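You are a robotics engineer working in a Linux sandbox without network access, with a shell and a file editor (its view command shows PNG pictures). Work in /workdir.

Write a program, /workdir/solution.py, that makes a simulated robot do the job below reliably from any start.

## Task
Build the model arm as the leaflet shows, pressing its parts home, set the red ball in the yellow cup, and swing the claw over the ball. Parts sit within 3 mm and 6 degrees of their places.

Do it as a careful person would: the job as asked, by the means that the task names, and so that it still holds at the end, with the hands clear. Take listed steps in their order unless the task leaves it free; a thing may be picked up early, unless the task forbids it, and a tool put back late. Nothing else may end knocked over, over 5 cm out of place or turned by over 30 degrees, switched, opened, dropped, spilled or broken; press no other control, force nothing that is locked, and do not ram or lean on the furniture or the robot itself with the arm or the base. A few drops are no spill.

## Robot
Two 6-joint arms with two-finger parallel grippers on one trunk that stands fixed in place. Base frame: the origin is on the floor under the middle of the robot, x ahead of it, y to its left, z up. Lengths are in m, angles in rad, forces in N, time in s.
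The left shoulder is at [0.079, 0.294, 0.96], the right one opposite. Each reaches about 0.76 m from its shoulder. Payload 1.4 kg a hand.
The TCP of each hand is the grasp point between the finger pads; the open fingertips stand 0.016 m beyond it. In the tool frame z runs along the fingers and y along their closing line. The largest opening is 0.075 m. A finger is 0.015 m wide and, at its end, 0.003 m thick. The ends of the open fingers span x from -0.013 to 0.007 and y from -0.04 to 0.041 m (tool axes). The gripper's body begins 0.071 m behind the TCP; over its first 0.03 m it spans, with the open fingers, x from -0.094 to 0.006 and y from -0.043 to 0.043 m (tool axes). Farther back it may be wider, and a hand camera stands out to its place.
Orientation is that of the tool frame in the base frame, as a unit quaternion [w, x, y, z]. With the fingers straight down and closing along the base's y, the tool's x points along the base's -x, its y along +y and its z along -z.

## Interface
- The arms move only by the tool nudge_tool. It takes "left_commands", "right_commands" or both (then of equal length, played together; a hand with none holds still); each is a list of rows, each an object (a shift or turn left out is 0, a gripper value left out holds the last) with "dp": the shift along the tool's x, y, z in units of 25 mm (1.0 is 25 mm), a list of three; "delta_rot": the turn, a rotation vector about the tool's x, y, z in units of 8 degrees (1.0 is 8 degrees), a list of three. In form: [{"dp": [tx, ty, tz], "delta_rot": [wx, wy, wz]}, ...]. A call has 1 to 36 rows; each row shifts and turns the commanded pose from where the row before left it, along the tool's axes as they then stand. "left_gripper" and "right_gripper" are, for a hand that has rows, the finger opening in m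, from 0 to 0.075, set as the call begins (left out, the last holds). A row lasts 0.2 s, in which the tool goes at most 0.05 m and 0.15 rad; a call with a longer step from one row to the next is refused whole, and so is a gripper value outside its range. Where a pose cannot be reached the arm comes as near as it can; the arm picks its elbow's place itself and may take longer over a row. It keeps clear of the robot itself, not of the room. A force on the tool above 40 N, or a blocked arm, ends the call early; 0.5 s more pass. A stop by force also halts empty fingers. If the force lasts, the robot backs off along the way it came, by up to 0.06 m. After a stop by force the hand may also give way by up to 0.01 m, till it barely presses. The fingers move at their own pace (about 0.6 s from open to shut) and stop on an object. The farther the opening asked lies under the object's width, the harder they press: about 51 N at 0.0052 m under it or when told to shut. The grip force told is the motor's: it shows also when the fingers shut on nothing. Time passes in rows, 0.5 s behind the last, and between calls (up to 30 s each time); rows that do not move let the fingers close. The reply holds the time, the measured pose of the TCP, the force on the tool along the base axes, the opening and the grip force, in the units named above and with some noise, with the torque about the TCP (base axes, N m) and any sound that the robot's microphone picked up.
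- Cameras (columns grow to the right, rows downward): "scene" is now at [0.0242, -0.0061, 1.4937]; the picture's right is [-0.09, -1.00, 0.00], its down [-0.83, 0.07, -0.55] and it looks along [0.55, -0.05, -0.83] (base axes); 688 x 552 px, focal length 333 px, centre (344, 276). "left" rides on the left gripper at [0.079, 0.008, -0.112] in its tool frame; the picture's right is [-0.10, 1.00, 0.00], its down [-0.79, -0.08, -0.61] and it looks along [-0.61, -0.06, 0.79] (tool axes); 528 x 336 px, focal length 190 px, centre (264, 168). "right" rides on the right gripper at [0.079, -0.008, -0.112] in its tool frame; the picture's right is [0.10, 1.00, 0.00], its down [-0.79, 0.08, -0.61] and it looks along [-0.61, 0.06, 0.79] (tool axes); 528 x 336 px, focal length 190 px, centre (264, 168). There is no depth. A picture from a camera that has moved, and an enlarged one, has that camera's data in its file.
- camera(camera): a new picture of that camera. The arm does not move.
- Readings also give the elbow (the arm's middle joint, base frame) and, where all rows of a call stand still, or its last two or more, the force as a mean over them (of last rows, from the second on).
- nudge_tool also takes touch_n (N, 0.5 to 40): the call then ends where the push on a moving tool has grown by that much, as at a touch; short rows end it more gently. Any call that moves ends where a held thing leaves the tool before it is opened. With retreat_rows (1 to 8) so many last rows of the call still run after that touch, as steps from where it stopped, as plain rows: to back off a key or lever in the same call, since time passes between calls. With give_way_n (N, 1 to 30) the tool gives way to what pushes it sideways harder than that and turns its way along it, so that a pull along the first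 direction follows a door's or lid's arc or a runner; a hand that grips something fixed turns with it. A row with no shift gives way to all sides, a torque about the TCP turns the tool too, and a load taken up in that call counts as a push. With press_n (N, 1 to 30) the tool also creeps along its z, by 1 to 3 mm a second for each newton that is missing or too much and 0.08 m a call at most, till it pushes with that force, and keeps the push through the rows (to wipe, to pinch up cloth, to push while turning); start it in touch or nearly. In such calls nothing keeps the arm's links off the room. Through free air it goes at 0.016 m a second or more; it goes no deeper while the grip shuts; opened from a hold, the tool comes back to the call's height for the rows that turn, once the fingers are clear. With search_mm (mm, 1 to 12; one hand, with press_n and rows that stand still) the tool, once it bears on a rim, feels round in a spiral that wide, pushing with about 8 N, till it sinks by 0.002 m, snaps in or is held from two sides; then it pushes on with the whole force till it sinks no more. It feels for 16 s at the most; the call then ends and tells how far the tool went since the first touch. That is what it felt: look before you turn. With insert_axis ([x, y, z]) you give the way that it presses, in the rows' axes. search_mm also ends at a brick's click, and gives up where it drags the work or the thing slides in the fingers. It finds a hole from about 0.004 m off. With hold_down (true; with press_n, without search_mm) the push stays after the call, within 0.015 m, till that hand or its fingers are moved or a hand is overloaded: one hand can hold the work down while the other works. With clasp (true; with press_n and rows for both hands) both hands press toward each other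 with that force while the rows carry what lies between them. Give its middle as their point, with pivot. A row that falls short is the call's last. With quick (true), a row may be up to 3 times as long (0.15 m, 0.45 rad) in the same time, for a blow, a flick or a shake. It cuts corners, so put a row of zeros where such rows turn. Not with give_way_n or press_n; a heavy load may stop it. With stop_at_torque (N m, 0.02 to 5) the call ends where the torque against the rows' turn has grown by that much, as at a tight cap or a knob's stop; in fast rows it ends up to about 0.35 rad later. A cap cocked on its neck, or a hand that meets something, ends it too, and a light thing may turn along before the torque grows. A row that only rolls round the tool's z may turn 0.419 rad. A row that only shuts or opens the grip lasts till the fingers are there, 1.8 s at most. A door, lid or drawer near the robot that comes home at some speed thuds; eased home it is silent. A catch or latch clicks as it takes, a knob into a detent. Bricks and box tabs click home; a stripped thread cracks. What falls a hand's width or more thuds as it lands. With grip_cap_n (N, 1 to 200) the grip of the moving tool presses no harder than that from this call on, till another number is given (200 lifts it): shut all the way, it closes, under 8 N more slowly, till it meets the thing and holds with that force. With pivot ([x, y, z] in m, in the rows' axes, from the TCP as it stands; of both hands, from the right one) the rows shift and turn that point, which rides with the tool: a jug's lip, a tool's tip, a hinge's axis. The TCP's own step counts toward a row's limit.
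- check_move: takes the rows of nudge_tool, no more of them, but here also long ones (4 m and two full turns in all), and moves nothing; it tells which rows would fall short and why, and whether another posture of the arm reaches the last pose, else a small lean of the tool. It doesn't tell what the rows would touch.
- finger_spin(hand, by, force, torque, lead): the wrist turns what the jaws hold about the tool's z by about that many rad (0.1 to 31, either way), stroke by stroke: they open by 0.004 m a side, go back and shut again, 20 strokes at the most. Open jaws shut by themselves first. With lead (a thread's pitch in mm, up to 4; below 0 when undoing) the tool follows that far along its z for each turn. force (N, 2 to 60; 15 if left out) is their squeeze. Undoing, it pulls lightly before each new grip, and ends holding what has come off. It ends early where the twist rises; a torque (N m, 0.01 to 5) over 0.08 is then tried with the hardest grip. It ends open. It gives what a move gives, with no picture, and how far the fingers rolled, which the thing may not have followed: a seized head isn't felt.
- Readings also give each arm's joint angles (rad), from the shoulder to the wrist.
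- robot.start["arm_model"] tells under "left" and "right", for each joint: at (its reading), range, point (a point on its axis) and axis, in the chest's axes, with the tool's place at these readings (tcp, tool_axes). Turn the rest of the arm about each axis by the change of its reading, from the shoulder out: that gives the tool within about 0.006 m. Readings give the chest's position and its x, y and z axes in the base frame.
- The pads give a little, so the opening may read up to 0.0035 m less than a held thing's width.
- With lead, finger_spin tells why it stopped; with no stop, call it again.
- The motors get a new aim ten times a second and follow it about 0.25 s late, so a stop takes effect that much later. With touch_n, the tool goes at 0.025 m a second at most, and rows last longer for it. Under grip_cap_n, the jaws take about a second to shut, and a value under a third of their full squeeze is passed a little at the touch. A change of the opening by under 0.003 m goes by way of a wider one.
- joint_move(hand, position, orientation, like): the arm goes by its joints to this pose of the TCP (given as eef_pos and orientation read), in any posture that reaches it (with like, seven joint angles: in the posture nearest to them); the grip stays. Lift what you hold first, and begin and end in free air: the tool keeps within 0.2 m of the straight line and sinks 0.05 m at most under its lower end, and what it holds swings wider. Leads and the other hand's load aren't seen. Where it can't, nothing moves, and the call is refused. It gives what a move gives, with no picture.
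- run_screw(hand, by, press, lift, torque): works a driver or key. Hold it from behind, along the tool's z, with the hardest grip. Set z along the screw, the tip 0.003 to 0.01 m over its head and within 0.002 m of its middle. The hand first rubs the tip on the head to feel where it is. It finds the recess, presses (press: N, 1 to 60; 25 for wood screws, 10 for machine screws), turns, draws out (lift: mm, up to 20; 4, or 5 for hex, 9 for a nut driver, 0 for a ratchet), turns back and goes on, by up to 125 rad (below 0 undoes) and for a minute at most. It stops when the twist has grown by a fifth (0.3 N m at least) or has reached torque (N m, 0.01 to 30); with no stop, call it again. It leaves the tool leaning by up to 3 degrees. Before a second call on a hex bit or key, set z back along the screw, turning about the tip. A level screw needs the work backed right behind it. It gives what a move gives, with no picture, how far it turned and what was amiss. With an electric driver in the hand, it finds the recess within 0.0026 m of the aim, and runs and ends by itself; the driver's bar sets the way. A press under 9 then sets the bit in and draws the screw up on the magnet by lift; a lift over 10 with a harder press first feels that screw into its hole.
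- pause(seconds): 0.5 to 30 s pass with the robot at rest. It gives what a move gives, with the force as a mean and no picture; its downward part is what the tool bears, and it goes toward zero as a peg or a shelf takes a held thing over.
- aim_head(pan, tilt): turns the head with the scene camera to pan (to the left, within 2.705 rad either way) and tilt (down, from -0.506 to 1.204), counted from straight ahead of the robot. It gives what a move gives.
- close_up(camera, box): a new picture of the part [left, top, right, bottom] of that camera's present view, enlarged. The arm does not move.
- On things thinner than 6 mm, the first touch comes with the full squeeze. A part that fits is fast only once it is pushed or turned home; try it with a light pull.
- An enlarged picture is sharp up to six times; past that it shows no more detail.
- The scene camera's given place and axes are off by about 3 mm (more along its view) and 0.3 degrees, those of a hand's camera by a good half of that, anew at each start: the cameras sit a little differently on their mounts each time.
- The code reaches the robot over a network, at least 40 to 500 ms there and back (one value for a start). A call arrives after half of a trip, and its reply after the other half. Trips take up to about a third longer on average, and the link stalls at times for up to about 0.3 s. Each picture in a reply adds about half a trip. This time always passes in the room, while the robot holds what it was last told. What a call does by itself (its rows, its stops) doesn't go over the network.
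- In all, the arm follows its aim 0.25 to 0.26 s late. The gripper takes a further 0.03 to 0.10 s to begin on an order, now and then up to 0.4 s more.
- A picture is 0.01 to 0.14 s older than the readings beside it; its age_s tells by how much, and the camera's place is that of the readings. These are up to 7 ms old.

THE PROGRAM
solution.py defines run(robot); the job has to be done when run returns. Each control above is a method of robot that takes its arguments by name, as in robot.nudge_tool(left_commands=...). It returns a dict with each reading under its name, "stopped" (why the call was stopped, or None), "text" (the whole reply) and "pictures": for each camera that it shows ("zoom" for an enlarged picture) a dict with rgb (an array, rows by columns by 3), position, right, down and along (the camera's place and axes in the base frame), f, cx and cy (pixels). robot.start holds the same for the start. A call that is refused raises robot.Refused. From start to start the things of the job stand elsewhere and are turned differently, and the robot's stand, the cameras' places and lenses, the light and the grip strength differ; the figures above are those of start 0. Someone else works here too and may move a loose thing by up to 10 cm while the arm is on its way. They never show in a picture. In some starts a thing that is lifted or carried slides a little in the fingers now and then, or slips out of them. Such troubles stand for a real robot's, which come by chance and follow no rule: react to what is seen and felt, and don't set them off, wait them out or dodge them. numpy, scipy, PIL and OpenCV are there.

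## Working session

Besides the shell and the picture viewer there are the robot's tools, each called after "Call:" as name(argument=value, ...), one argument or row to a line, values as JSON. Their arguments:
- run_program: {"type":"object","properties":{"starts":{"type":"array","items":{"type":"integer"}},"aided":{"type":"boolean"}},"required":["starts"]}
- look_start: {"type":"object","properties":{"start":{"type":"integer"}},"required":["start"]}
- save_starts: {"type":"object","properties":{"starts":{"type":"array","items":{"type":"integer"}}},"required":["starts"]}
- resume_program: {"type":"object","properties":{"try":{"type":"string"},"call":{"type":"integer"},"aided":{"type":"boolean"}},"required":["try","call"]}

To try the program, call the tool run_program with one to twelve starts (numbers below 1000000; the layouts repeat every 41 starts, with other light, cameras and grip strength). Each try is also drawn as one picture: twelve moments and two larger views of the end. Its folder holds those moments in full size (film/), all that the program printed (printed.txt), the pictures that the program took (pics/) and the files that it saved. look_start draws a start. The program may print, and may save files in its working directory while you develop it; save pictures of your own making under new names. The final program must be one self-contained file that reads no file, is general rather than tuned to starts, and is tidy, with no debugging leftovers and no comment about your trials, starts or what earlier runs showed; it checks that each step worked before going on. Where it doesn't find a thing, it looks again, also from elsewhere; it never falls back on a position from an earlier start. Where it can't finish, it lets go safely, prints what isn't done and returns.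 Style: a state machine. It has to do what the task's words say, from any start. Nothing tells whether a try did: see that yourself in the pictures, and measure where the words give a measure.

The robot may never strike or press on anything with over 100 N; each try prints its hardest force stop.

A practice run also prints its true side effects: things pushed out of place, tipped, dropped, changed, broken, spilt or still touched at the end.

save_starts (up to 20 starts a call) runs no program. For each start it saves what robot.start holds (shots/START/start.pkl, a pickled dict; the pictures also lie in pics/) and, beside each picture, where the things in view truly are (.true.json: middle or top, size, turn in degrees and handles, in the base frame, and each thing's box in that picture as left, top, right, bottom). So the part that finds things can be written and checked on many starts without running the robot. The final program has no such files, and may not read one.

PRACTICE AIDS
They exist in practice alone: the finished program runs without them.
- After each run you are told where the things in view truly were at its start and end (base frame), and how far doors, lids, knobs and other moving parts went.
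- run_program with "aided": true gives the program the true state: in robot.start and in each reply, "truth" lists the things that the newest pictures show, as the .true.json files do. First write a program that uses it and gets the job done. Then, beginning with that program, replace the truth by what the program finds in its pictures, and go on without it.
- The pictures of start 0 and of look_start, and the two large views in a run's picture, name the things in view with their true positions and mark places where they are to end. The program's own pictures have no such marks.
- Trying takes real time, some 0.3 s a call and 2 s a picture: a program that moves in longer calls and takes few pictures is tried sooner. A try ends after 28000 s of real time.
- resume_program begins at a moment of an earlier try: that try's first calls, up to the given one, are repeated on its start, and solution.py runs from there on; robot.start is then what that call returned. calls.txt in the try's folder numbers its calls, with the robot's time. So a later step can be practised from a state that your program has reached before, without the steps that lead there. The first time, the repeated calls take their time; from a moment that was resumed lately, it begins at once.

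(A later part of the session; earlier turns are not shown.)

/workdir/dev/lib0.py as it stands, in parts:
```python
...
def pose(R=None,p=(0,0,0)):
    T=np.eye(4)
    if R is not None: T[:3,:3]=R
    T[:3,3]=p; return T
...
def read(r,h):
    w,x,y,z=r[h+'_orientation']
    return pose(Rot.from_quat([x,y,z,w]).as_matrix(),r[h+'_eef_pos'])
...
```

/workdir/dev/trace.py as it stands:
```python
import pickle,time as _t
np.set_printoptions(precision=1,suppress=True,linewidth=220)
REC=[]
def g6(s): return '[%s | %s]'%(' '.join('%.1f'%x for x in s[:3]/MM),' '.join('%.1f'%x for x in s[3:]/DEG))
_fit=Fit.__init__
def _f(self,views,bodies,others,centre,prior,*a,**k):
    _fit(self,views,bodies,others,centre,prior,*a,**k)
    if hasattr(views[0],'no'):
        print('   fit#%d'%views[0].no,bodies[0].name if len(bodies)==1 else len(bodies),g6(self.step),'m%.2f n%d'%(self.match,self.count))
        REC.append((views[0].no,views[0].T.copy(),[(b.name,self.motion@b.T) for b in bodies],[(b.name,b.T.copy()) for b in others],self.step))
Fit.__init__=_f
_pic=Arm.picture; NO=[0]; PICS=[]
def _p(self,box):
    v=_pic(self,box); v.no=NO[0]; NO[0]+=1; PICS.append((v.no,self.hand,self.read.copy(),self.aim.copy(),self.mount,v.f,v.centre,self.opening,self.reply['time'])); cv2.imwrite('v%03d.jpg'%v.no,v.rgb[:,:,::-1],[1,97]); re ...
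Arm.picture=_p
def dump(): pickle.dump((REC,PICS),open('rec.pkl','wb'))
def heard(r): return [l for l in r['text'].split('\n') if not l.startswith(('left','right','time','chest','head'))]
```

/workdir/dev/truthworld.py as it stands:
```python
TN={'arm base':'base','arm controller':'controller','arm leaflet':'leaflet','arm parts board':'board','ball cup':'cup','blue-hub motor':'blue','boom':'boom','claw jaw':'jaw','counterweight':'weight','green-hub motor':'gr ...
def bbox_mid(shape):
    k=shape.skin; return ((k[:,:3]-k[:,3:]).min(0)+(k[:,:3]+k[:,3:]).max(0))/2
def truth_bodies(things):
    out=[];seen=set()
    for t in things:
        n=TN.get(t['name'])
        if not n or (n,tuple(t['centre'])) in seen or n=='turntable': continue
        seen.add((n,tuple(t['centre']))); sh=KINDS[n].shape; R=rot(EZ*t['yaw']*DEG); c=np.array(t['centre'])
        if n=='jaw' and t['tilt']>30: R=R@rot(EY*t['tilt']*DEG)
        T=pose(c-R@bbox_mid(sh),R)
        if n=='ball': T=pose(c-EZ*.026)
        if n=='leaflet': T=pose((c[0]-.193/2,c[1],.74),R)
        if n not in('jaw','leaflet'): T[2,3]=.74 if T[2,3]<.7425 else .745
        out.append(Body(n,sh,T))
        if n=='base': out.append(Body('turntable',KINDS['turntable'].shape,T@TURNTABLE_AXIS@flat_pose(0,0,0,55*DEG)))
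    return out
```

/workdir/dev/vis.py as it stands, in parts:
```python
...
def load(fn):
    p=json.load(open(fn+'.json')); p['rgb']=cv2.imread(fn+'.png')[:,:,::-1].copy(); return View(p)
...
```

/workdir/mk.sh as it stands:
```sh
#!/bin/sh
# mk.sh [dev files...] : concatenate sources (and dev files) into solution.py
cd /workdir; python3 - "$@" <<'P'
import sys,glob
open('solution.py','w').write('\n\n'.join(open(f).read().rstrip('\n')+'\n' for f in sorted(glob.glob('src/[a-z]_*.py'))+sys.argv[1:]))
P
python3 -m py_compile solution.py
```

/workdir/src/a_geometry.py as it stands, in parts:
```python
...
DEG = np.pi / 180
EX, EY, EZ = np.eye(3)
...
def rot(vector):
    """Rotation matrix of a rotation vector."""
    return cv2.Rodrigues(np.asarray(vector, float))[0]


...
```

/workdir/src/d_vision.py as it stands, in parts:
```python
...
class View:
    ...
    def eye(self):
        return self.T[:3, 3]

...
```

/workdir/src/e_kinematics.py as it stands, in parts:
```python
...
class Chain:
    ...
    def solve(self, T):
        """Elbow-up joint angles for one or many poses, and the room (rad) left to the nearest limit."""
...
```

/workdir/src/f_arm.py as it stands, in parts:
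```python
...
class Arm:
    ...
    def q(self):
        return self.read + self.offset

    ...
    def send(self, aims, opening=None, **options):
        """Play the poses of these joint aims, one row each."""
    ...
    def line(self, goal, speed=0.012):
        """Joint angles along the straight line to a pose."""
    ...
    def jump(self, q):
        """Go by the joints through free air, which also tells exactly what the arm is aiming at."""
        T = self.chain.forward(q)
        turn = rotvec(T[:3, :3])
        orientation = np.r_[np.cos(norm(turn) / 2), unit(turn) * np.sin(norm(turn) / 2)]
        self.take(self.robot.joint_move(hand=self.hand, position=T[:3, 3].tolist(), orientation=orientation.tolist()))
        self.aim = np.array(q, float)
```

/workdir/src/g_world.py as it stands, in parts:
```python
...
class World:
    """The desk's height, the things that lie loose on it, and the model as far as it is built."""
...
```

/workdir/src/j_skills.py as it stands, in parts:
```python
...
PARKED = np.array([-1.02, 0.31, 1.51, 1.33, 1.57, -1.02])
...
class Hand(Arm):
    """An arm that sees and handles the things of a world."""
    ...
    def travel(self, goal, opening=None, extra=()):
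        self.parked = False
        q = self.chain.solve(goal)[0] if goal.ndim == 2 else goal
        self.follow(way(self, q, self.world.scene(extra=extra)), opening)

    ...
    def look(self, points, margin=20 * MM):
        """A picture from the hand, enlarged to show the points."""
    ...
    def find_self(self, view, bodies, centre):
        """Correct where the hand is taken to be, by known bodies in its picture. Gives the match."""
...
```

Call:
run_program(
  starts=[3],
  aided=true,
)

```text
start 3: the program crashed; ended at 219 s after 145 calls; force stops 0; side effects: arm controller is still touched; picture: runs/013_start3/film.png
truly, at the start (base frame, m): arm base middle [0.397, -0.301, 0.753], turned -88.0 degrees; counterweight middle [0.349, 0.01, 0.75], turned 15.0 degrees; claw jaw middle [0.452, -0.072, 0.779], turned -90.0 degrees; counterweight middle [0.258, 0.045, 0.745], turned 39.0 degrees; claw jaw middle [0.439, -0.021, 0.756], turned -174.0 degrees; red ball middle [0.404, -0.518, 0.766], turned -89.0 degrees; arm controller middle [0.425, 0.23, 0.761], turned -90.0 degrees; blue-hub motor middle [0.456, 0.142, 0.761], turned -90.0 degrees; ball cup middle [0.336, -0.077, 0.755], turned -17.0 degrees; orange-hub motor middle [0.407, 0.135, 0.766], turned -81.0 degrees; slanted strut middle [0.458, 0.047, 0.787], turned -90.0 degrees; boom middle [0.326, 0.152, 0.767], turned -90.0 degrees; green-hub motor middle [0.276, -0.287, 0.756], turned -99.0 degrees; arm parts board middle [0.39, 0.08, 0.774], turned -90.0 degrees; turntable middle [0.395, -0.256, 0.766], turned to 0.0 degrees (shut 0.0, open 100.0); arm leaflet middle [0.595, -0.032, 0.873], turned -90.0 degrees
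truly, at the end (base frame, m): arm base middle [0.397, -0.301, 0.753], turned -88.0 degrees; counterweight middle [0.35, 0.011, 0.75], turned 15.0 degrees; claw jaw middle [0.453, -0.071, 0.779], turned -90.0 degrees; counterweight middle [0.258, 0.045, 0.745], turned 39.0 degrees; claw jaw middle [0.44, -0.019, 0.756], turned -174.0 degrees; red ball middle [0.404, -0.518, 0.766], turned -89.0 degrees; arm controller middle [0.392, -0.183, 0.774], turned -87.0 degrees; blue-hub motor middle [0.348, -0.331, 0.772], turned -87.0 degrees; ball cup middle [0.401, -0.416, 0.766], turned -87.0 degrees; orange-hub motor middle [0.407, 0.135, 0.766], turned -84.0 degrees; slanted strut middle [0.459, 0.049, 0.787], turned -90.0 degrees; boom middle [0.327, 0.153, 0.767], turned -90.0 degrees; green-hub motor middle [0.276, -0.287, 0.756], turned -99.0 degrees; turntable middle [0.395, -0.256, 0.766], turned to 0.0 degrees (shut 0.0, open 100.0); main keyboard first control key middle [0.287, -0.619, 0.757], slid to -0.0 (shut 0.0, open 0.004); main keyboard first system key middle [0.293, -0.642, 0.757], slid to -0.0 (shut 0.0, open 0.004)
truly, parts that move: turntable turns from 0 (shut) to 100 (open) degrees: 0 at the start, 0 to 0 on the way, 0 at the end; main keyboard first shift key slides from 0 (shut) to 4 (open) mm: -0 at the start, -0 to -0 on the way, -0 at the end; main keyboard caps lock key slides from 0 (shut) to 4 (open) mm: -0 at the start, -0 to -0 on the way, -0 at the end; main keyboard tab key slides from 0 (shut) to 4 (open) mm: -0 at the start, -0 to -0 on the way, -0 at the end; main keyboard first control key slides from 0 (shut) to 4 (open) mm: -0 at the start, -0 to -0 on the way, -0 at the end; main keyboard first system key slides from 0 (shut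) to 4 (open) mm: -0 at the start, -0 to -0 on the way, -0 at the end; main keyboard escape key slides from 0 (shut) to 4 (open) mm: -0 at the start, -0 to -0 on the way, -0 at the end; main keyboard grave key slides from 0 (shut) to 4 (open) mm: -0 at the start, -0 to -0 on the way, -0 at the end
-6.8  -4.9 -13.    5.   -1.1]
   fit#21 controller [-0.1 -0.0 0.2 | 0.1 -0.6 -0.1] m0.77 n84
   fit#21 4 [-0.3 -0.2 -0.2 | -0.1 -0.0 -0.1] m0.48 n210
   fit#21 4 [-0.3 -0.2 -0.2 | -0.1 -0.0 -0.0] m0.49 n210
 miss [2.4 2.1 0.2 | 0.2 0.9 0.3]
  trim False [2.0 2.0 -0.6 | 0.4 0.9 0.3] [  4.6  -6.8  -4.9 -13.    5.   -1.1]
   fit#22 controller [-0.1 0.0 0.2 | 0.2 -0.5 0.1] m0.77 n84
   fit#22 4 [-0.0 -0.1 0.1 | -0.1 -0.0 -0.0] m0.50 n222
 miss [2.2 1.9 -0.2 | 0.1 1.3 0.2]
  trim False [2.0 1.8 -0.8 | 0.3 1.0 0.2] [  4.6  -6.8  -4.9 -13.   -1.1  -1.1]
   fit#23 controller [0.1 0.0 0.1 | -0.0 -0.2 0.1] m0.77 n84
   fit#23 4 [0.2 0.2 0.3 | -0.0 -0.1 0.0] m0.48 n223
   fit#23 4 [0.2 0.2 0.3 | -0.0 -0.1 0.0] m0.48 n222
 miss [1.8 1.9 -0.3 | 0.2 1.2 0.2]
  trim False [2.0 2.6 -0.5 | 0.4 -0.2 0.3] [  4.6  -0.5 -15.9  -0.4  -6.   -1.1]
   fit#24 controller [-0.0 0.0 0.1 | 0.0 -0.1 0.1] m0.79 n84
   fit#24 4 [-0.1 0.2 -0.7 | -0.1 0.1 0.0] m0.49 n235
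   fit#24 4 [-0.1 0.2 -0.7 | -0.1 0.1 0.0] m0.51 n234
 miss [2.0 2.9 -1.2 | 0.3 0.0 0.3]
  trim False [2.2 3.3 -2.1 | 0.5 -0.3 0.4] [  4.6  -0.5 -15.9   0.9  -6.   -1.1]
 F 0 [0.2 -2.4 12.7 | -0.6 -0.6 -0.0] [0.3, -1.8, 1.3] []
 F 2 [-0.2 -2.0 10.7 | -0.3 -0.1 -0.1] [-2.6, 9.7, 2.2] []
 F 4 [-0.7 -2.6 9.8 | -0.4 0.1 -0.2] [-0.1, -3.0, 8.0] []
 F 7 [-0.6 -1.7 9.1 | -0.3 -0.0 -0.1] [-0.6, -3.9, 12.5] []
 F 10 [-1.3 -1.7 7.9 | -0.3 0.2 -0.2] [-0.7, 0.3, 12.8] []
 F 14 [-1.9 -1.5 6.7 | -0.1 0.2 -0.3] [-0.6, 1.0, 17.5] []
Traceback (most recent call last):
  File "solution.py", line 1357, in run
    try: go(robot)
         ~~^^^^^^^
  File "solution.py", line 1384, in go
    h=(arm.held.T[2,3]-seat[2,3]); arm.press(shifted(seat,max(h-.005,0)*EZ)@inverse(arm.grip),seat[:3,3],f)
                                   ~~~~~~~~~^^^^^^^^^^^^^^^^^^^^^^^^^^^^^^^^^^^^^^^^^^^^^^^^^^^^^^^^^^^^^^^
  File "solution.py", line 1315, in press
    self.follow([self.chain.solve(goal)[0]] * 1, torque=torque, free=False)
    ~~~~~~~~~~~^^^^^^^^^^^^^^^^^^^^^^^^^^^^^^^^^^^^^^^^^^^^^^^^^^^^^^^^^^^^
  File "solution.py", line 931, in follow
    raise Trouble(f"the {self.hand} arm was stopped: {stopped}")
<run_path>.Trouble: the left arm was stopped: stopped in row 2 (left hand): the arm was blocked; the commanded pose is now the measured one
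```

```bash
cd /workdir && cut -c1-150 runs/013_start3/printed.txt | head -120
```

```text
== cup right 0.2 lean 0 tilt 0.0
   fit#0 14 [1.7 0.9 -1.6 | 0.3 0.6 -1.1] m0.87 n197
   fit#0 cup [-0.0 -0.0 -0.0 | -0.1 0.3 -0.5] m0.91 n162
   fit#1 14 [2.5 -2.0 0.4 | 0.0 0.1 1.2] m0.84 n214
   fit#1 cup [0.0 -0.0 -0.0 | -0.1 0.1 0.4] m0.89 n163
   fit#2 14 [0.4 0.5 0.1 | 0.0 0.2 0.0] m0.77 n248
   fit#2 cup [0.0 0.0 -0.1 | -0.1 0.1 -0.0] m0.90 n166
 picked w 0.0391 off [ 0.9 -1.1  1.5 -0.8  0.8  0.9]
   fit#3 cup [2.1 -1.9 -2.6 | 1.2 -0.0 -0.0] m0.98 n159
   fit#3 2 [2.4 1.6 -1.8 | 0.3 -0.3 1.2] m0.78 n111
 miss [1.9 6.3 -10.2 | -0.2 -0.6 0.7]
  went [-0.5 0.0 0.6 | -0.1 0.0 0.3]
  trim True [-0.0 -0.4 0.2 | -0.1 -0.2 0.2] [ 1.8 -0.9 -2.3 -1.4  2.4 -1.2]
   fit#4 cup [0.1 0.0 -0.3 | 0.1 -0.3 0.1] m0.98 n159
   fit#4 2 [0.4 1.4 -0.1 | 0.4 0.0 0.5] m0.74 n94
 miss [0.3 0.4 0.2 | 0.1 0.1 0.6]
 F 0 [1.6 0.6 4.0 | -0.1 -0.2 0.1] [0.4, -0.3, 1.4] []
 F 2 [1.0 -1.5 1.2 | -0.1 -0.2 -0.0] [1.6, -0.1, 6.3] ['heard: snap']
 F 4 [1.8 -0.1 0.8 | -0.1 -0.2 0.1] [0.1, -1.9, 9.6] []
 F 7 [1.3 -0.7 0.8 | -0.2 -0.1 -0.0] [1.6, -1.3, 12.4] []
 F 10 [1.3 -1.3 0.7 | -0.1 -0.2 -0.0] [3.2, -1.9, 13.8] []
 F 14 [1.4 -0.0 0.2 | -0.2 0.0 0.3] [2.6, -1.5, 18.5] []
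 F 19 [1.2 -1.7 0.4 | -0.1 -0.2 0.0] [4.4, -0.9, 17.1] []
 F 25 [0.3 0.4 -0.8 | -0.0 -0.0 0.4] [-0.1, -1.9, 25.8] []
   fit#5 cup [0.2 0.1 0.2 | -0.2 0.9 0.1] m0.99 n159
   fit#5 2 [0.0 -0.0 -2.9 | 0.3 0.1 0.4] m0.71 n71
 seen [0.1 0.8 2.3 | -0.5 0.8 0.1]
[]
== blue motor right 2.6 lean 0 tilt 40.00000000000001
   fit#6 14 [1.0 -0.9 -1.0 | -0.6 -0.9 -0.3] m0.16 n498
   fit#6 14 [5.4 0.1 8.9 | 0.5 0.0 0.0] m0.78 n567
   fit#6 blue [0.1 -0.1 -0.1 | -0.1 0.3 -0.4] m0.95 n68
   fit#7 14 [1.3 -0.2 0.7 | -0.1 0.0 -0.0] m0.75 n508
   fit#7 blue [-0.0 -0.1 -0.1 | -0.1 0.3 -0.6] m0.88 n64
   fit#8 14 [1.3 1.5 1.5 | 0.1 -0.1 0.2] m0.74 n464
   fit#8 blue [-0.4 0.1 -0.0 | 0.1 -0.0 0.4] m0.86 n42
 picked w 0.0592 off [ 1.2 -1.7  3.8 -2.   1.7  2. ]
   fit#9 blue [0.6 -0.4 1.0 | 0.2 -0.3 -0.1] m0.84 n211
   fit#9 3 [-3.3 2.6 -3.5 | 0.5 1.3 0.5] m0.65 n943
   fit#9 3 [-3.3 2.6 -3.5 | 0.4 1.4 0.4] m0.65 n945
 miss [-11.6 5.0 -20.8 | 0.7 2.2 0.8]
  went [3.4 -0.3 1.9 | -0.0 -0.5 0.0]
  trim True [-0.1 -0.0 -0.2 | 0.0 0.5 0.1] [ -1.   -8.9  -4.7 -18.5  -0.2  -1.9]
   fit#10 blue [-0.1 -0.1 0.0 | 0.0 0.1 0.0] m0.88 n211
   fit#10 3 [-0.1 1.3 0.6 | 0.2 -0.4 0.5] m0.68 n619
   fit#10 3 [-0.1 1.3 0.6 | 0.2 -0.4 0.5] m0.68 n619
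 miss [-0.3 1.4 0.6 | 0.2 -0.0 0.4]
  trim False [-0.4 -0.3 0.0 | 0.0 0.1 -0.0] [ -1.   -8.9  -4.7 -18.5  -0.2  -1.9]
   fit#11 blue [0.0 -0.1 -0.0 | -0.1 -0.0 -0.2] m0.89 n211
   fit#11 3 [0.2 0.4 -0.0 | 0.1 -0.1 0.0] m0.66 n618
   fit#11 3 [0.2 0.4 -0.0 | 0.1 -0.1 0.0] m0.66 n618
 miss [-0.8 0.4 0.2 | 0.3 0.1 0.2]
  trim False [-0.7 -1.1 -0.2 | 0.1 0.1 -0.3] [ -0.8  -8.9  -4.7 -18.5  -6.   -1.9]
   fit#12 blue [0.0 -0.0 -0.0 | 0.0 0.1 -0.1] m0.90 n211
   fit#12 3 [-0.2 -0.3 0.1 | -0.0 -0.1 0.0] m0.66 n610
   fit#12 3 [-0.2 -0.3 0.1 | -0.0 -0.1 0.0] m0.66 n610
 miss [-0.9 -1.4 -0.0 | -0.1 -0.1 -0.3]
  trim False [-0.2 -0.8 0.3 | -0.2 -0.2 -0.2] [ -0.8  -8.9  -4.7 -18.5  -5.9  -1.9]
   fit#13 blue [-0.0 0.0 -0.0 | -0.0 -0.1 -0.0] m0.89 n211
   fit#13 3 [-0.3 -1.3 -0.3 | 0.0 0.0 -0.4] m0.65 n598
   fit#13 3 [-0.3 -1.3 -0.3 | 0.0 0.0 -0.4] m0.65 n598
 miss [-0.3 -2.2 0.2 | -0.2 -0.1 -0.5]
  trim False [-0.2 -0.5 -0.0 | -0.1 -0.1 -0.1] [ -1.2  -8.9  -4.7 -18.5  -5.9  -1.9]
   fit#14 blue [-0.0 -0.0 -0.0 | -0.0 0.1 0.0] m0.89 n211
   fit#14 3 [-0.2 -0.3 -0.2 | -0.1 0.0 0.1] m0.69 n609
   fit#14 3 [-0.2 -0.3 -0.2 | -0.1 0.0 0.1] m0.69 n609
 miss [-0.3 -0.6 0.1 | -0.2 -0.2 -0.1]
  trim False [-0.5 -1.2 -0.4 | -0.0 -0.1 -0.3] [ -1.2  -8.9  -4.7 -18.5  -5.9  -1.9]
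 F 0 [-0.5 0.1 9.5 | 0.1 -0.0 -0.1] [1.2, 0.4, 2.7] []
 F 2 [-1.0 0.3 4.4 | -0.0 0.2 0.2] [0.5, 0.1, 1.7] []
 F 4 [-1.7 0.0 0.3 | -0.0 0.1 -0.1] [1.8, 0.1, 9.0] ['heard: snap']
 F 7 [-1.6 1.2 -0.0 | 0.0 0.1 0.2] [-4.1, 0.1, 10.7] []
 F 10 [-2.0 0.4 -0.7 | 0.0 0.4 0.1] [-5.9, 2.1, 16.3] []
 F 14 [-2.0 0.1 -0.8 | 0.0 0.4 0.1] [-7.5, 3.2, 15.9] []
 F 19 [-2.0 0.1 -0.8 | 0.0 0.4 0.1] [-7.7, 2.4, 16.0] []
 F 25 [-2.0 0.1 -1.0 | 0.1 0.5 -0.0] [-7.3, 3.4, 19.0] []
   fit#15 blue [0.1 0.0 0.3 | -0.3 0.7 0.1] m0.81 n210
   fit#15 3 [-1.8 0.1 -0.6 | -0.1 0.7 -0.2] m0.76 n288
 seen [-0.5 -0.1 -0.2 | -0.2 0.5 0.2]
[]
== controller left 2.2 lean 0 tilt 50.0
   fit#16 14 [0.0 2.6 3.0 | 2.1 -0.8 -0.8] m0.77 n494
   fit#16 controller [-0.1 0.0 0.1 | -0.1 -0.2 -0.3] m0.93 n292
   fit#17 14 [1.6 2.1 -0.3 | 0.0 -0.2 0.0] m0.56 n252
   fit#17 14 [1.3 2.1 -0.2 | -0.0 -0.2 -0.4] m0.57 n246
   fit#17 controller [-0.0 0.2 -0.0 | -0.0 -0.2 0.6] m0.85 n82
   fit#18 14 [0.5 -0.8 -0.6 | 0.1 0.4 -0.2] m0.54 n159
   fit#18 14 [0.6 -0.8 -0.7 | 0.2 0.4 -0.2] m0.55 n159
   fit#18 controller [0.3 0.4 -0.0 | -0.0 -0.0 0.3] m0.81 n36
 picked w 0.0479 off [-0.2  0.3 -0.1  0.2 -0.5  2.3]
   fit#19 controller [-1.5 0.9 1.3 | -0.4 -0.6 -1.1] m0.79 n82
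   fit#19 4 [0.5 -2.7 0.3 | -0.5 -0.6 0.1] m0.30 n318
   fit#19 4 [-1.2 -2.9 1.6 | -1.6 0.4 0.8] m0.46 n286
 miss [3.8 -1.2 -6.6 | -1.3 0.4 2.9]
  went [2.4 2.8 0.3 | 0.2 -0.0 0.1]
  trim False [2.1 2.0 -0.2 | -0.0 -0.2 0.3] [  4.6  -6.8  -4.9 -13.    5.    0.8]
   fit#20 controller [-0.2 -0.0 0.6 | -0.1 -1.0 -0.1] m0.77 n84
   fit#20 4 [0.8 0.2 1.1 | -0.0 -0.4 0.1] m0.48 n210
   fit#20 4 [0.8 0.2 1.1 | -0.0 -0.4 0.1] m0.48 n210
 miss [2.9 2.2 0.6 | 0.2 0.4 0.5]
  trim False [2.6 2.2 0.0 | 0.4 0.4 0.3] [  4.6  -6.8  -4.9 -13.    5.   -1.1]
   fit#21 controller [-0.1 -0.0 0.2 | 0.1 -0.6 -0.1] m0.77 n84
   fit#21 4 [-0.3 -0.2 -0.2 | -0.1 -0.0 -0.1] m0.48 n210
   fit#21 4 [-0.3 -0.2 -0.2 | -0.1 -0.0 -0.0] m0.49 n210
 miss [2.4 2.1 0.2 | 0.2 0.9 0.3]
  trim False [2.0 2.0 -0.6 | 0.4 0.9 0.3] [  4.6  -6.8  -4.9 -13.    5.   -1.1]
   fit#22 controller [-0.1 0.0 0.2 | 0.2 -0.5 0.1] m0.77 n84
   fit#22 4 [-0.0 -0.1 0.1 | -0.1 -0.0 -0.0] m0.50 n222
 miss [2.2 1.9 -0.2 | 0.1 1.3 0.2]
  trim False [2.0 1.8 -0.8 | 0.3 1.0 0.2] [  4.6  -6.8  -4.9 -13.   -1.1  -1.1]
   fit#23 controller [0.1 0.0 0.1 | -0.0 -0.2 0.1] m0.77 n84
   fit#23 4 [0.2 0.2 0.3 | -0.0 -0.1 0.0] m0.48 n223
   fit#23 4 [0.2 0.2 0.3 | -0.0 -0.1 0.0] m0.48 n222
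 miss [1.8 1.9 -0.3 | 0.2 1.2 0.2]
  trim False [2.0 2.6 -0.5 | 0.4 -0.2 0.3] [  4.6  -0.5 -15.9  -0.4  -6.   -1.1]
   fit#24 controller [-0.0 0.0 0.1 | 0.0 -0.1 0.1] m0.79 n84
   fit#24 4 [-0.1 0.2 -0.7 | -0.1 0.1 0.0] m0.49 n235
   fit#24 4 [-0.1 0.2 -0.7 | -0.1 0.1 0.0] m0.51 n234
 miss [2.0 2.9 -1.2 | 0.3 0.0 0.3]
  trim False [2.2 3.3 -2.1 | 0.5 -0.3 0.4] [  4.6  -0.5 -15.9   0.9  -6.   -1.1]
```

```bash
cd /workdir
cat > dev/e12.py <<'E'
def run(robot):
    w=World(); H={h:Hand(robot,h,w) for h in('left','right')}; log=[]
    H['left'].jump(PARKED); arm=H['right']; rng=np.random.default_rng(1)
    for p,tilt in (((.5,-.25,.9),0),((.58,-.2,.92),30)):
        T=pose(p,rot(-EY*tilt*DEG)@np.diag([-1.,1,-1])); q0=arm.chain.solve(T)[0]; arm.jump(q0)
        # triangle ramps in 3 mrad steps on all joints at once, then random steps
        amp=np.array([2,5,4,4,4,3])*1e-3; d=np.zeros(6)
        seq=[1]*12+[-1]*24+[1]*20
        for s in seq:
            d=d+s*amp; arm.send([q0+d]*2); log.append((0,arm.aim.copy(),arm.read.copy(),arm.reply['right_force'],arm.reply['right_ft_torque']))
        for i in range(50):
            side=rng.choice([-1,1],6); a=arm.read+arm.sag+side*(arm.band+rng.uniform(-.006,.012,6))-.3*(arm.read-q0)*(side*(arm.read-q0)>0)
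            arm.send([a]*2); log.append((1,arm.aim.copy(),arm.read.copy(),arm.reply['right_force'],arm.reply['right_ft_torque']))
    pickle.dump(log,open('log.pkl','wb'))
E
./mk.sh dev/trace.py dev/e12.py
```

```text
(no output)
```

Call:
run_program(
  starts=[3,12],
  aided=true,
)

```text
start 3: the program ran to its end; ended at 276 s after 215 calls; force stops 0; side effects: none; picture: runs/014_start3/film.png
truly, at the start (base frame, m): arm base middle [0.397, -0.301, 0.753], turned -88.0 degrees; counterweight middle [0.349, 0.01, 0.75], turned 15.0 degrees; claw jaw middle [0.452, -0.072, 0.779], turned -90.0 degrees; counterweight middle [0.258, 0.045, 0.745], turned 39.0 degrees; claw jaw middle [0.439, -0.021, 0.756], turned -174.0 degrees; red ball middle [0.404, -0.518, 0.766], turned -89.0 degrees; arm controller middle [0.425, 0.23, 0.761], turned -90.0 degrees; blue-hub motor middle [0.456, 0.142, 0.761], turned -90.0 degrees; ball cup middle [0.336, -0.077, 0.755], turned -17.0 degrees; orange-hub motor middle [0.407, 0.135, 0.766], turned -81.0 degrees; slanted strut middle [0.458, 0.047, 0.787], turned -90.0 degrees; boom middle [0.326, 0.152, 0.767], turned -90.0 degrees; green-hub motor middle [0.276, -0.287, 0.756], turned -99.0 degrees; arm parts board middle [0.39, 0.08, 0.774], turned -90.0 degrees; turntable middle [0.395, -0.256, 0.766], turned to 0.0 degrees (shut 0.0, open 100.0); arm leaflet middle [0.595, -0.032, 0.873], turned -90.0 degrees
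truly, at the end (base frame, m): arm base middle [0.397, -0.301, 0.753], turned -88.0 degrees; counterweight middle [0.349, 0.01, 0.75], turned 15.0 degrees; claw jaw middle [0.452, -0.072, 0.779], turned -90.0 degrees; counterweight middle [0.258, 0.045, 0.745], turned 39.0 degrees; claw jaw middle [0.439, -0.021, 0.756], turned -174.0 degrees; arm controller middle [0.425, 0.23, 0.761], turned -90.0 degrees; blue-hub motor middle [0.456, 0.142, 0.761], turned -90.0 degrees; ball cup middle [0.336, -0.077, 0.755], turned -17.0 degrees; orange-hub motor middle [0.407, 0.135, 0.766], turned -81.0 degrees; slanted strut middle [0.458, 0.047, 0.787], turned -90.0 degrees; boom middle [0.326, 0.152, 0.767], turned -90.0 degrees; green-hub motor middle [0.276, -0.287, 0.756], turned -99.0 degrees; arm leaflet middle [0.596, -0.032, 0.873], turned -90.0 degrees; turntable middle [0.395, -0.256, 0.766], turned to 0.0 degrees (shut 0.0, open 100.0); spare mouse middle [0.657, -0.332, 0.758], turned -174.0 degrees; spare mouse second button middle [0.646, -0.36, 0.764], slid to -0.0 (shut 0.0, open 0.001)
truly, parts that move: turntable turns from 0 (shut) to 100 (open) degrees: 0 at the start, 0 to 0 on the way, 0 at the end; spare mouse second button slides from 0 (shut) to 1 (open) mm: -0 at the start, -0 to -0 on the way, -0 at the end; spare keyboard letter l key slides from 0 (shut) to 4 (open) mm: -0 at the start, -0 to -0 on the way, -0 at the end; spare keyboard letter p key slides from 0 (shut) to 4 (open) mm: -0 at the start, -0 to -0 on the way, -0 at the end; spare monitor screen turns from 0 (shut) to 14 (open) degrees: -0 at the start, -0 to -0 on the way, -0 at the end

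start 12: the program ran to its end; ended at 232 s after 215 calls; force stops 0; side effects: none; picture: runs/014_start12/film.png
truly, at the start (base frame, m): arm base middle [0.544, -0.209, 0.753], turned -88.0 degrees; counterweight middle [0.421, -0.021, 0.745], turned 165.0 degrees; claw jaw middle [0.695, -0.199, 0.751], turned 112.0 degrees; counterweight middle [0.419, -0.19, 0.745], turned 64.0 degrees; claw jaw middle [0.522, 0.042, 0.756], turned -147.0 degrees; red ball middle [0.551, -0.414, 0.766], turned -99.0 degrees; arm controller middle [0.575, 0.33, 0.761], turned -90.0 degrees; blue-hub motor middle [0.6, 0.272, 0.761], turned 6.0 degrees; ball cup middle [0.552, 0.159, 0.755], turned -40.0 degrees; orange-hub motor middle [0.54, 0.242, 0.766], turned -90.0 degrees; slanted strut middle [0.608, 0.147, 0.787], turned -90.0 degrees; boom middle [0.476, 0.252, 0.767], turned -90.0 degrees; green-hub motor middle [0.472, 0.087, 0.761], turned -90.0 degrees; main keyboard first control key middle [0.437, -0.519, 0.757], slid to -0.0 (shut 0.0, open 0.004); main keyboard first system key middle [0.443, -0.542, 0.757], slid to -0.0 (shut 0.0, open 0.004); main keyboard first shift key middle [0.458, -0.523, 0.757], slid to -0.0 (shut 0.0, open 0.004)
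truly, at the end (base frame, m): arm base middle [0.544, -0.209, 0.753], turned -88.0 degrees; counterweight middle [0.421, -0.021, 0.745], turned 165.0 degrees; claw jaw middle [0.695, -0.199, 0.751], turned 112.0 degrees; counterweight middle [0.419, -0.19, 0.745], turned 64.0 degrees; claw jaw middle [0.522, 0.042, 0.756], turned -147.0 degrees; red ball middle [0.551, -0.414, 0.766], turned -99.0 degrees; arm controller middle [0.575, 0.33, 0.761], turned -90.0 degrees; blue-hub motor middle [0.6, 0.272, 0.761], turned 6.0 degrees; ball cup middle [0.552, 0.159, 0.755], turned -40.0 degrees; orange-hub motor middle [0.54, 0.242, 0.766], turned -90.0 degrees; slanted strut middle [0.608, 0.147, 0.787], turned -90.0 degrees; boom middle [0.476, 0.252, 0.767], turned -90.0 degrees; green-hub motor middle [0.472, 0.087, 0.761], turned -90.0 degrees; turntable middle [0.543, -0.164, 0.766], turned to 0.0 degrees (shut 0.0, open 100.0); spare mouse second button middle [0.796, -0.26, 0.764], slid to -0.0 (shut 0.0, open 0.001); programming lead square plug middle [0.767, -0.326, 0.745], turned 93.0 degrees
truly, parts that move: main keyboard first control key slides from 0 (shut) to 4 (open) mm: -0 at the start, -0 to -0 on the way, -0 at the end; main keyboard first system key slides from 0 (shut) to 4 (open) mm: -0 at the start, -0 to -0 on the way, -0 at the end; main keyboard first shift key slides from 0 (shut) to 4 (open) mm: -0 at the start, -0 to -0 on the way, -0 at the end; turntable turns from 0 (shut) to 100 (open) degrees: 0 at the start, 0 to 0 on the way, 0 at the end; main keyboard escape key slides from 0 (shut) to 4 (open) mm: -0 at the start, -0 to -0 on the way, -0 at the end; main keyboard grave key slides from 0 (shut) to 4 (open) mm: -0 at the start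, -0 to -0 on the way, -0 at the end; spare mouse second button slides from 0 (shut) to 1 (open) mm: -0 at the start, -0 to -0 on the way, -0 at the end
```

```bash
cd /workdir && cat > /tmp/pl.py <<'E'
import pickle,numpy as np,cv2,glob
runs=sorted(glob.glob('runs/014_*')); im=np.full((250*6,1700,3),255,np.uint8)
for ri,r in enumerate(runs):
    L=pickle.load(open(r+'/log.pkl','rb')); A=np.array([l[1] for l in L]); Q=np.array([l[2] for l in L])
    for j in range(6):
        y0=250*j+125; sc=[7,2.5,3,3,3,4][j]
        for k in range(2):
            x0=(ri*2+k)*425; a=A[106*k:106*k+106,j]*1000; q=Q[106*k:106*k+106,j]*1000
            cv2.line(im,(x0,y0),(x0+420,y0),(200,200,200)); cv2.line(im,(x0+210,y0-120),(x0+210,y0+120),(200,200,200))
            for t in(-20,-10,10,20): cv2.line(im,(x0+210+int(t*sc*1.5),y0-4),(x0+210+int(t*sc*1.5),y0+4),(0,0,0)); cv2.line(im,(x0+206,y0-t*4),(x0+214,y0-t*4),(0,0,0))
            for i in range(1,106):
                cv2.circle(im,(int(x0+210+(a[i]-q[i-1])*sc*1.5),int(y0-np.clip((q[i]-q[i-1])*4,-120,120))),2,(255,0,0) if i<56 else (0,0,255),-1)
            cv2.putText(im,'j%d %s %d'%(j,r[-7:],k),(x0+5,y0-100),0,.5,(0,0,0))
cv2.imwrite('/tmp/m.png',im)
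E
python3 /tmp/pl.py
```

```text
(no output)
```

View /tmp/m.png

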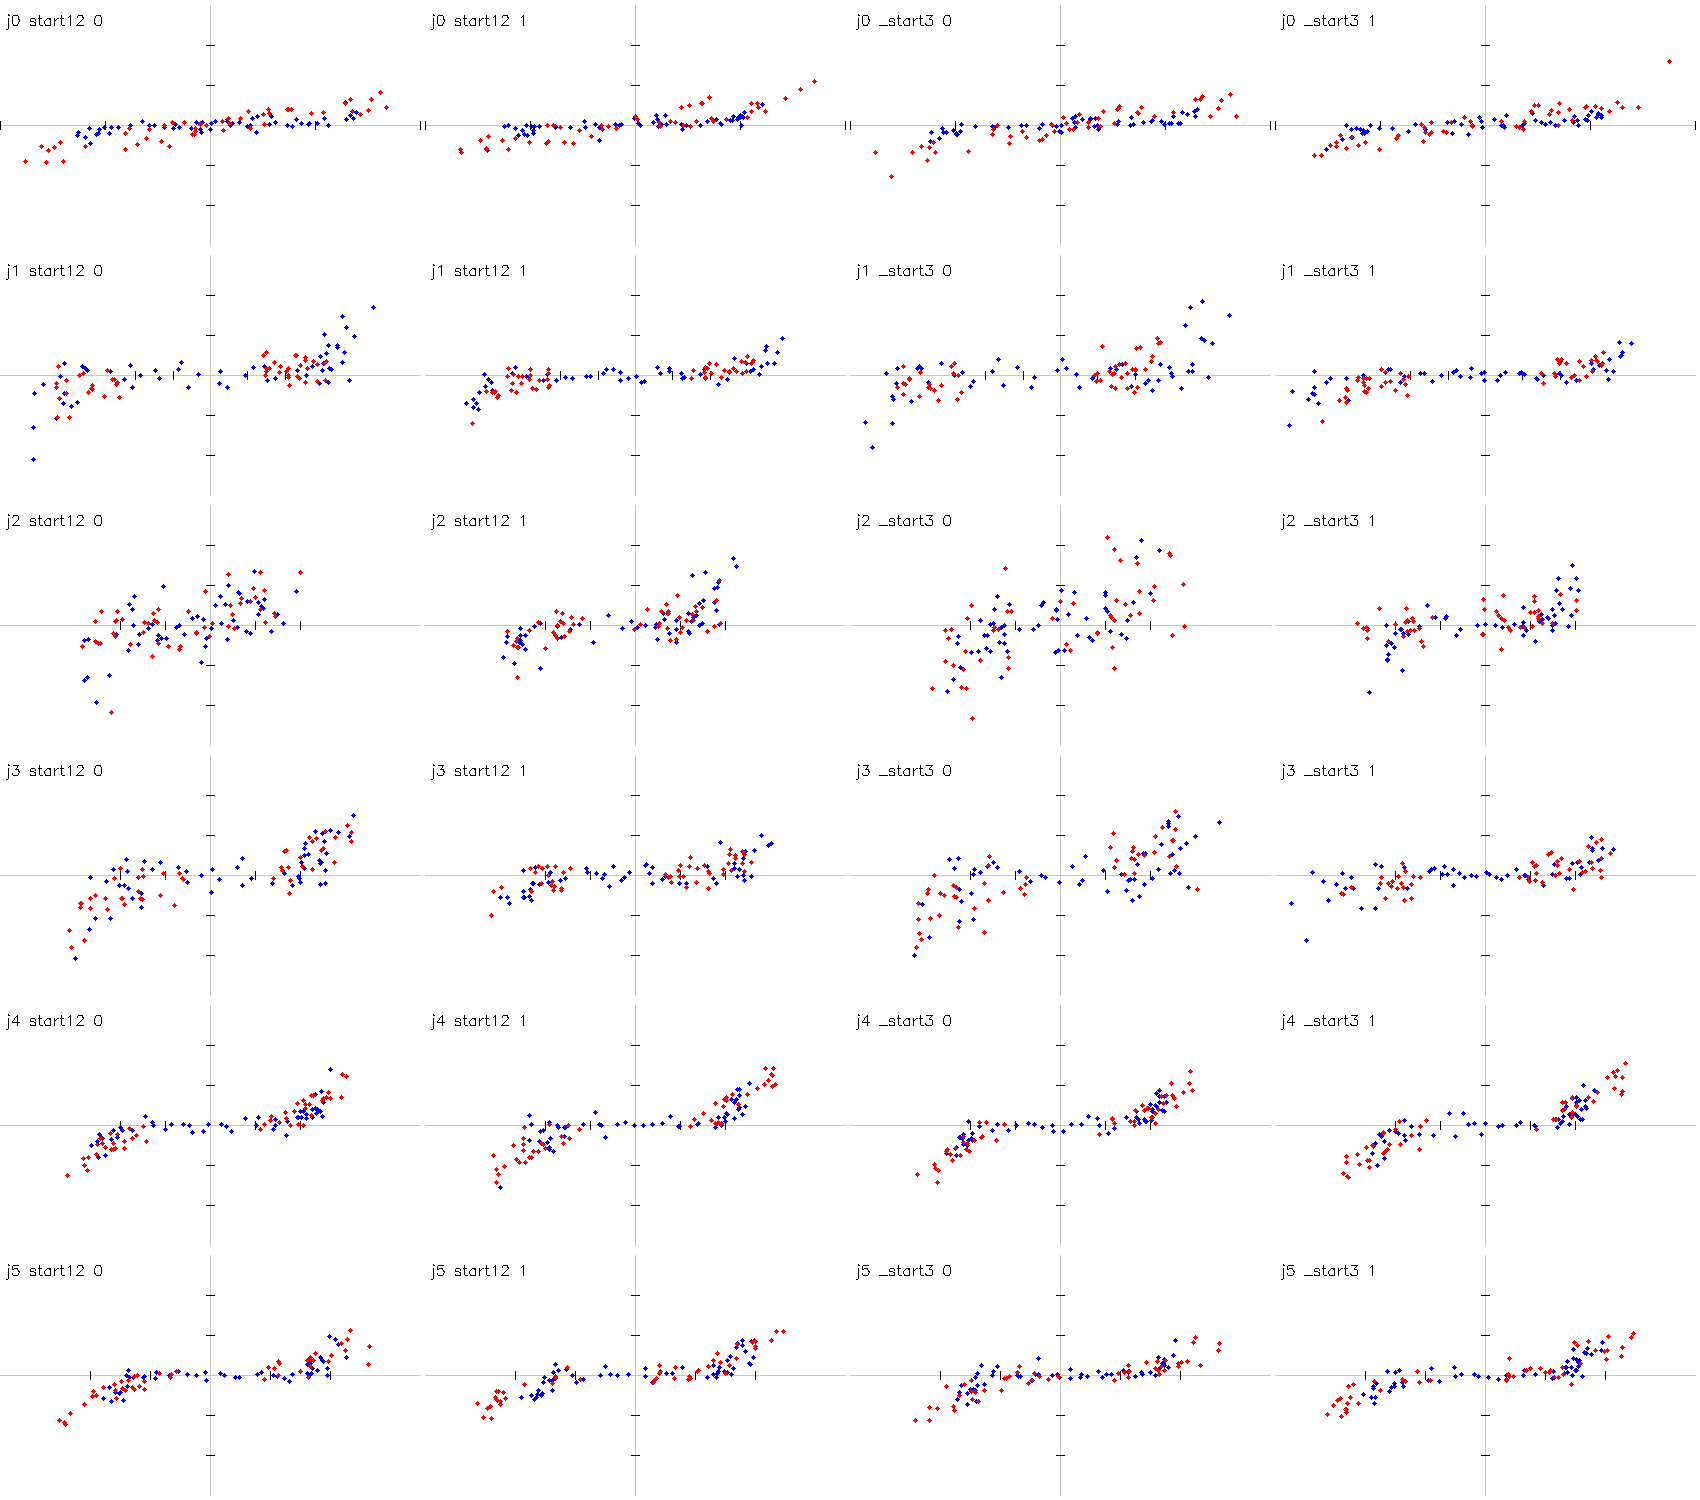

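```bash
cd /workdir && cat > dev/e13.py <<'E'
def run(robot):
    w=World(); H={h:Hand(robot,h,w) for h in('left','right')}; log=[]
    for h in H.values(): h.jump(PARKED)
    W=truth_bodies(robot.camera(camera='scene')['truth'])
    w.model={b.name:b for b in W if b.name in('base','turntable')}; w.loose=[b for b in W if b.name not in w.model]
    arm=H['right']; rng=np.random.default_rng(1); c=w.model['turntable'].T[:3,3]
    arm.band=np.array([9,35,17,22,18,14])*1e-3
    for tilt in (0,25):
        T=pose(c+(0,0,.05),rot(-EY*tilt*DEG)@np.diag([-1.,1,-1])); arm.travel(T); q0=arm.read.copy()
        for i in range(45):
            side=rng.choice([-1,0,1],6,p=[.4,.2,.4]); a=arm.read+arm.sag+side*(arm.band+rng.uniform(-.004,.012,6))-.3*(arm.read-q0)*(side*(arm.read-q0)>0)
            arm.send([a]*2); r0=arm.read.copy()
            v=arm.look(c+.07*np.array([EX,-EX,EY,-EY]))
            arm.doubt[6:,6:]+=np.eye(6)*.01**2
            m=arm.find_self(v,list(w.model.values()),c)
            log.append((tilt,arm.aim.copy(),arm.read.copy(),arm.q.copy(),m,r0))
    pickle.dump(log,open('log.pkl','wb'))
E
sed -i 's/^        print(.   fit#/        VERB and print('"'"'   fit#/; s/^REC=\[\]/REC=[]; VERB=1/' dev/trace.py; echo "VERB=0" >> dev/e13.py
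./mk.sh dev/truthworld.py dev/trace.py dev/e13.py
```

```text
(no output)
```

Call:
run_program(
  starts=[3,16],
  aided=true,
)

```text
start 3: the program ran to its end; ended at 178 s after 185 calls; force stops 0; side effects: none; picture: runs/015_start3/film.png
truly, at the start (base frame, m): arm base middle [0.397, -0.301, 0.753], turned -88.0 degrees; counterweight middle [0.349, 0.01, 0.75], turned 15.0 degrees; claw jaw middle [0.452, -0.072, 0.779], turned -90.0 degrees; counterweight middle [0.258, 0.045, 0.745], turned 39.0 degrees; claw jaw middle [0.439, -0.021, 0.756], turned -174.0 degrees; red ball middle [0.404, -0.518, 0.766], turned -89.0 degrees; arm controller middle [0.425, 0.23, 0.761], turned -90.0 degrees; blue-hub motor middle [0.456, 0.142, 0.761], turned -90.0 degrees; ball cup middle [0.336, -0.077, 0.755], turned -17.0 degrees; orange-hub motor middle [0.407, 0.135, 0.766], turned -81.0 degrees; slanted strut middle [0.458, 0.047, 0.787], turned -90.0 degrees; boom middle [0.326, 0.152, 0.767], turned -90.0 degrees; green-hub motor middle [0.276, -0.287, 0.756], turned -99.0 degrees; arm parts board middle [0.39, 0.08, 0.774], turned -90.0 degrees; turntable middle [0.395, -0.256, 0.766], turned to 0.0 degrees (shut 0.0, open 100.0); arm leaflet middle [0.595, -0.032, 0.873], turned -90.0 degrees
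truly, at the end (base frame, m): arm base middle [0.397, -0.301, 0.753], turned -88.0 degrees; counterweight middle [0.349, 0.01, 0.75], turned 15.0 degrees; claw jaw middle [0.452, -0.072, 0.779], turned -90.0 degrees; counterweight middle [0.258, 0.045, 0.745], turned 39.0 degrees; claw jaw middle [0.439, -0.021, 0.756], turned -174.0 degrees; red ball middle [0.404, -0.518, 0.766], turned -89.0 degrees; arm controller middle [0.425, 0.23, 0.761], turned -90.0 degrees; blue-hub motor middle [0.456, 0.142, 0.761], turned -90.0 degrees; ball cup middle [0.336, -0.077, 0.755], turned -17.0 degrees; orange-hub motor middle [0.407, 0.135, 0.766], turned -81.0 degrees; slanted strut middle [0.458, 0.047, 0.787], turned -90.0 degrees; boom middle [0.326, 0.152, 0.767], turned -90.0 degrees; green-hub motor middle [0.276, -0.287, 0.756], turned -99.0 degrees; turntable middle [0.395, -0.256, 0.766], turned to 0.0 degrees (shut 0.0, open 100.0); spare mouse second button middle [0.646, -0.36, 0.764], slid to -0.0 (shut 0.0, open 0.001); spare mouse middle [0.657, -0.332, 0.758], turned -174.0 degrees
truly, parts that move: turntable turns from 0 (shut) to 100 (open) degrees: 0 at the start, 0 to 0 on the way, 0 at the end; main keyboard first shift key slides from 0 (shut) to 4 (open) mm: -0 at the start, -0 to -0 on the way, -0 at the end; main keyboard caps lock key slides from 0 (shut) to 4 (open) mm: -0 at the start, -0 to -0 on the way, -0 at the end; main keyboard tab key slides from 0 (shut) to 4 (open) mm: -0 at the start, -0 to -0 on the way, -0 at the end; main keyboard first control key slides from 0 (shut) to 4 (open) mm: -0 at the start, -0 to -0 on the way, -0 at the end; main keyboard first system key slides from 0 (shut) to 4 (open) mm: -0 at the start, -0 to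 -0 on the way, -0 at the end; spare mouse second button slides from 0 (shut) to 1 (open) mm: -0 at the start, -0 to -0 on the way, -0 at the end

start 16: the program ran to its end; ended at 147 s after 185 calls; force stops 0; side effects: none; picture: runs/015_start16/film.png
truly, at the start (base frame, m): arm base middle [0.463, -0.297, 0.753], turned -86.0 degrees; counterweight middle [0.49, -0.011, 0.75], turned -90.0 degrees; claw jaw middle [0.571, -0.078, 0.756], turned 180.0 degrees; counterweight middle [0.5, 0.175, 0.75], turned -165.0 degrees; claw jaw middle [0.56, 0.142, 0.757], turned 68.0 degrees; red ball middle [0.525, -0.512, 0.766], turned -90.0 degrees; arm controller middle [0.525, 0.23, 0.761], turned -90.0 degrees; blue-hub motor middle [0.498, 0.066, 0.761], turned -68.0 degrees; ball cup middle [0.624, 0.246, 0.75], turned 83.0 degrees; orange-hub motor middle [0.369, -0.006, 0.761], turned 90.0 degrees; slanted strut middle [0.558, 0.047, 0.787], turned -90.0 degrees; boom middle [0.426, 0.152, 0.767], turned -90.0 degrees; green-hub motor middle [0.422, -0.013, 0.761], turned -90.0 degrees; turntable middle [0.46, -0.252, 0.766], turned to 0.0 degrees (shut 0.0, open 100.0); arm parts board middle [0.49, 0.08, 0.774], turned -90.0 degrees; arm leaflet middle [0.695, -0.032, 0.873], turned -90.0 degrees
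truly, at the end (base frame, m): arm base middle [0.433, -0.29, 0.753], turned -86.0 degrees; counterweight middle [0.49, -0.011, 0.75], turned -90.0 degrees; claw jaw middle [0.571, -0.078, 0.756], turned 180.0 degrees; counterweight middle [0.5, 0.175, 0.75], turned -165.0 degrees; claw jaw middle [0.56, 0.142, 0.757], turned 68.0 degrees; red ball middle [0.525, -0.512, 0.766], turned -90.0 degrees; arm controller middle [0.525, 0.23, 0.761], turned -90.0 degrees; blue-hub motor middle [0.498, 0.066, 0.761], turned -68.0 degrees; ball cup middle [0.624, 0.246, 0.75], turned 83.0 degrees; orange-hub motor middle [0.369, -0.006, 0.761], turned 90.0 degrees; slanted strut middle [0.558, 0.047, 0.787], turned -90.0 degrees; boom middle [0.426, 0.152, 0.767], turned -90.0 degrees; green-hub motor middle [0.422, -0.013, 0.761], turned -90.0 degrees; turntable middle [0.43, -0.245, 0.766], turned to 0.0 degrees (shut 0.0, open 100.0); arm parts board middle [0.49, 0.08, 0.774], turned -90.0 degrees; arm leaflet middle [0.695, -0.032, 0.873], turned -90.0 degrees
truly, parts that move: turntable turns from 0 (shut) to 100 (open) degrees: 0 at the start, 0 to 0 on the way, 0 at the end; main keyboard first shift key slides from 0 (shut) to 4 (open) mm: -0 at the start, -0 to -0 on the way, -0 at the end; main keyboard caps lock key slides from 0 (shut) to 4 (open) mm: -0 at the start, -0 to -0 on the way, -0 at the end; main keyboard letter a key slides from 0 (shut) to 4 (open) mm: -0 at the start, -0 to -0 on the way, -0 at the end; main keyboard first control key slides from 0 (shut) to 4 (open) mm: -0 at the start, -0 to -0 on the way, -0 at the end; main keyboard first system key slides from 0 (shut) to 4 (open) mm: -0 at the start, -0 to -0 on the way, -0 at the end;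 spare mouse second button slides from 0 (shut) to 1 (open) mm: -0 at the start, -0 to -0 on the way, -0 at the end; main keyboard escape key slides from 0 (shut) to 4 (open) mm: -0 at the start, -0 to -0 on the way, -0 at the end
```

```bash
cd /workdir && cat > /tmp/pl.py <<'E'
import pickle,numpy as np,cv2,glob
np.set_printoptions(precision=1,suppress=True)
runs=sorted(glob.glob('runs/015_*')); im=np.full((170*6,1500,3),255,np.uint8)
for ri,r in enumerate(runs):
    L=pickle.load(open(r+'/log.pkl','rb')); A,Q,T,R0=[np.array([l[i] for l in L])*1000 for i in(1,2,3,5)]; print(np.round([l[4] for l in L][::9],2),'creep',(Q-R0).std(0))
    for j in range(6):
        y0=170*j+85; sc=[7,2.2,3,3,3,4][j]
        for k in range(2):
            x0=(ri*2+k)*375; s=slice(45*k+1,45*k+45); a=A[s,j]; q=Q[s,j]; d=(T-Q)[s,j]; m=d.mean(); d=d-m
            cv2.line(im,(x0,y0),(x0+370,y0),(200,200,200)); cv2.line(im,(x0+185,y0-80),(x0+185,y0+80),(200,200,200))
            for t in(-20,-10,10,20): cv2.line(im,(x0+185+int(t*sc*1.5),y0-4),(x0+185+int(t*sc*1.5),y0+4),(0,0,0)); cv2.line(im,(x0+181,y0-t*4),(x0+189,y0-t*4),(0,0,0))
            for i in range(44): cv2.circle(im,(int(x0+185+(a[i]-q[i])*sc*1.5),int(y0-np.clip(d[i]*8,-80,80))),2,(255,0,0),-1)
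            cv2.putText(im,'j%d %s mean %.0f'%(j,r[-7:],m),(x0+5,y0-70),0,.5,(0,0,0))
cv2.imwrite('/tmp/m.png',im)
E
python3 /tmp/pl.py
```

```text
[0.5 0.9 0.9 0.9 0.9 0.6 0.6 0.6 0.7 0.7] creep [0.5 0.9 1.2 1.2 0.9 0.8]
[0.8 0.8 0.8 0.8 0.8 0.7 0.8 0.8 0.8 0.8] creep [0.5 1.2 0.9 1.4 0.9 0.8]
```

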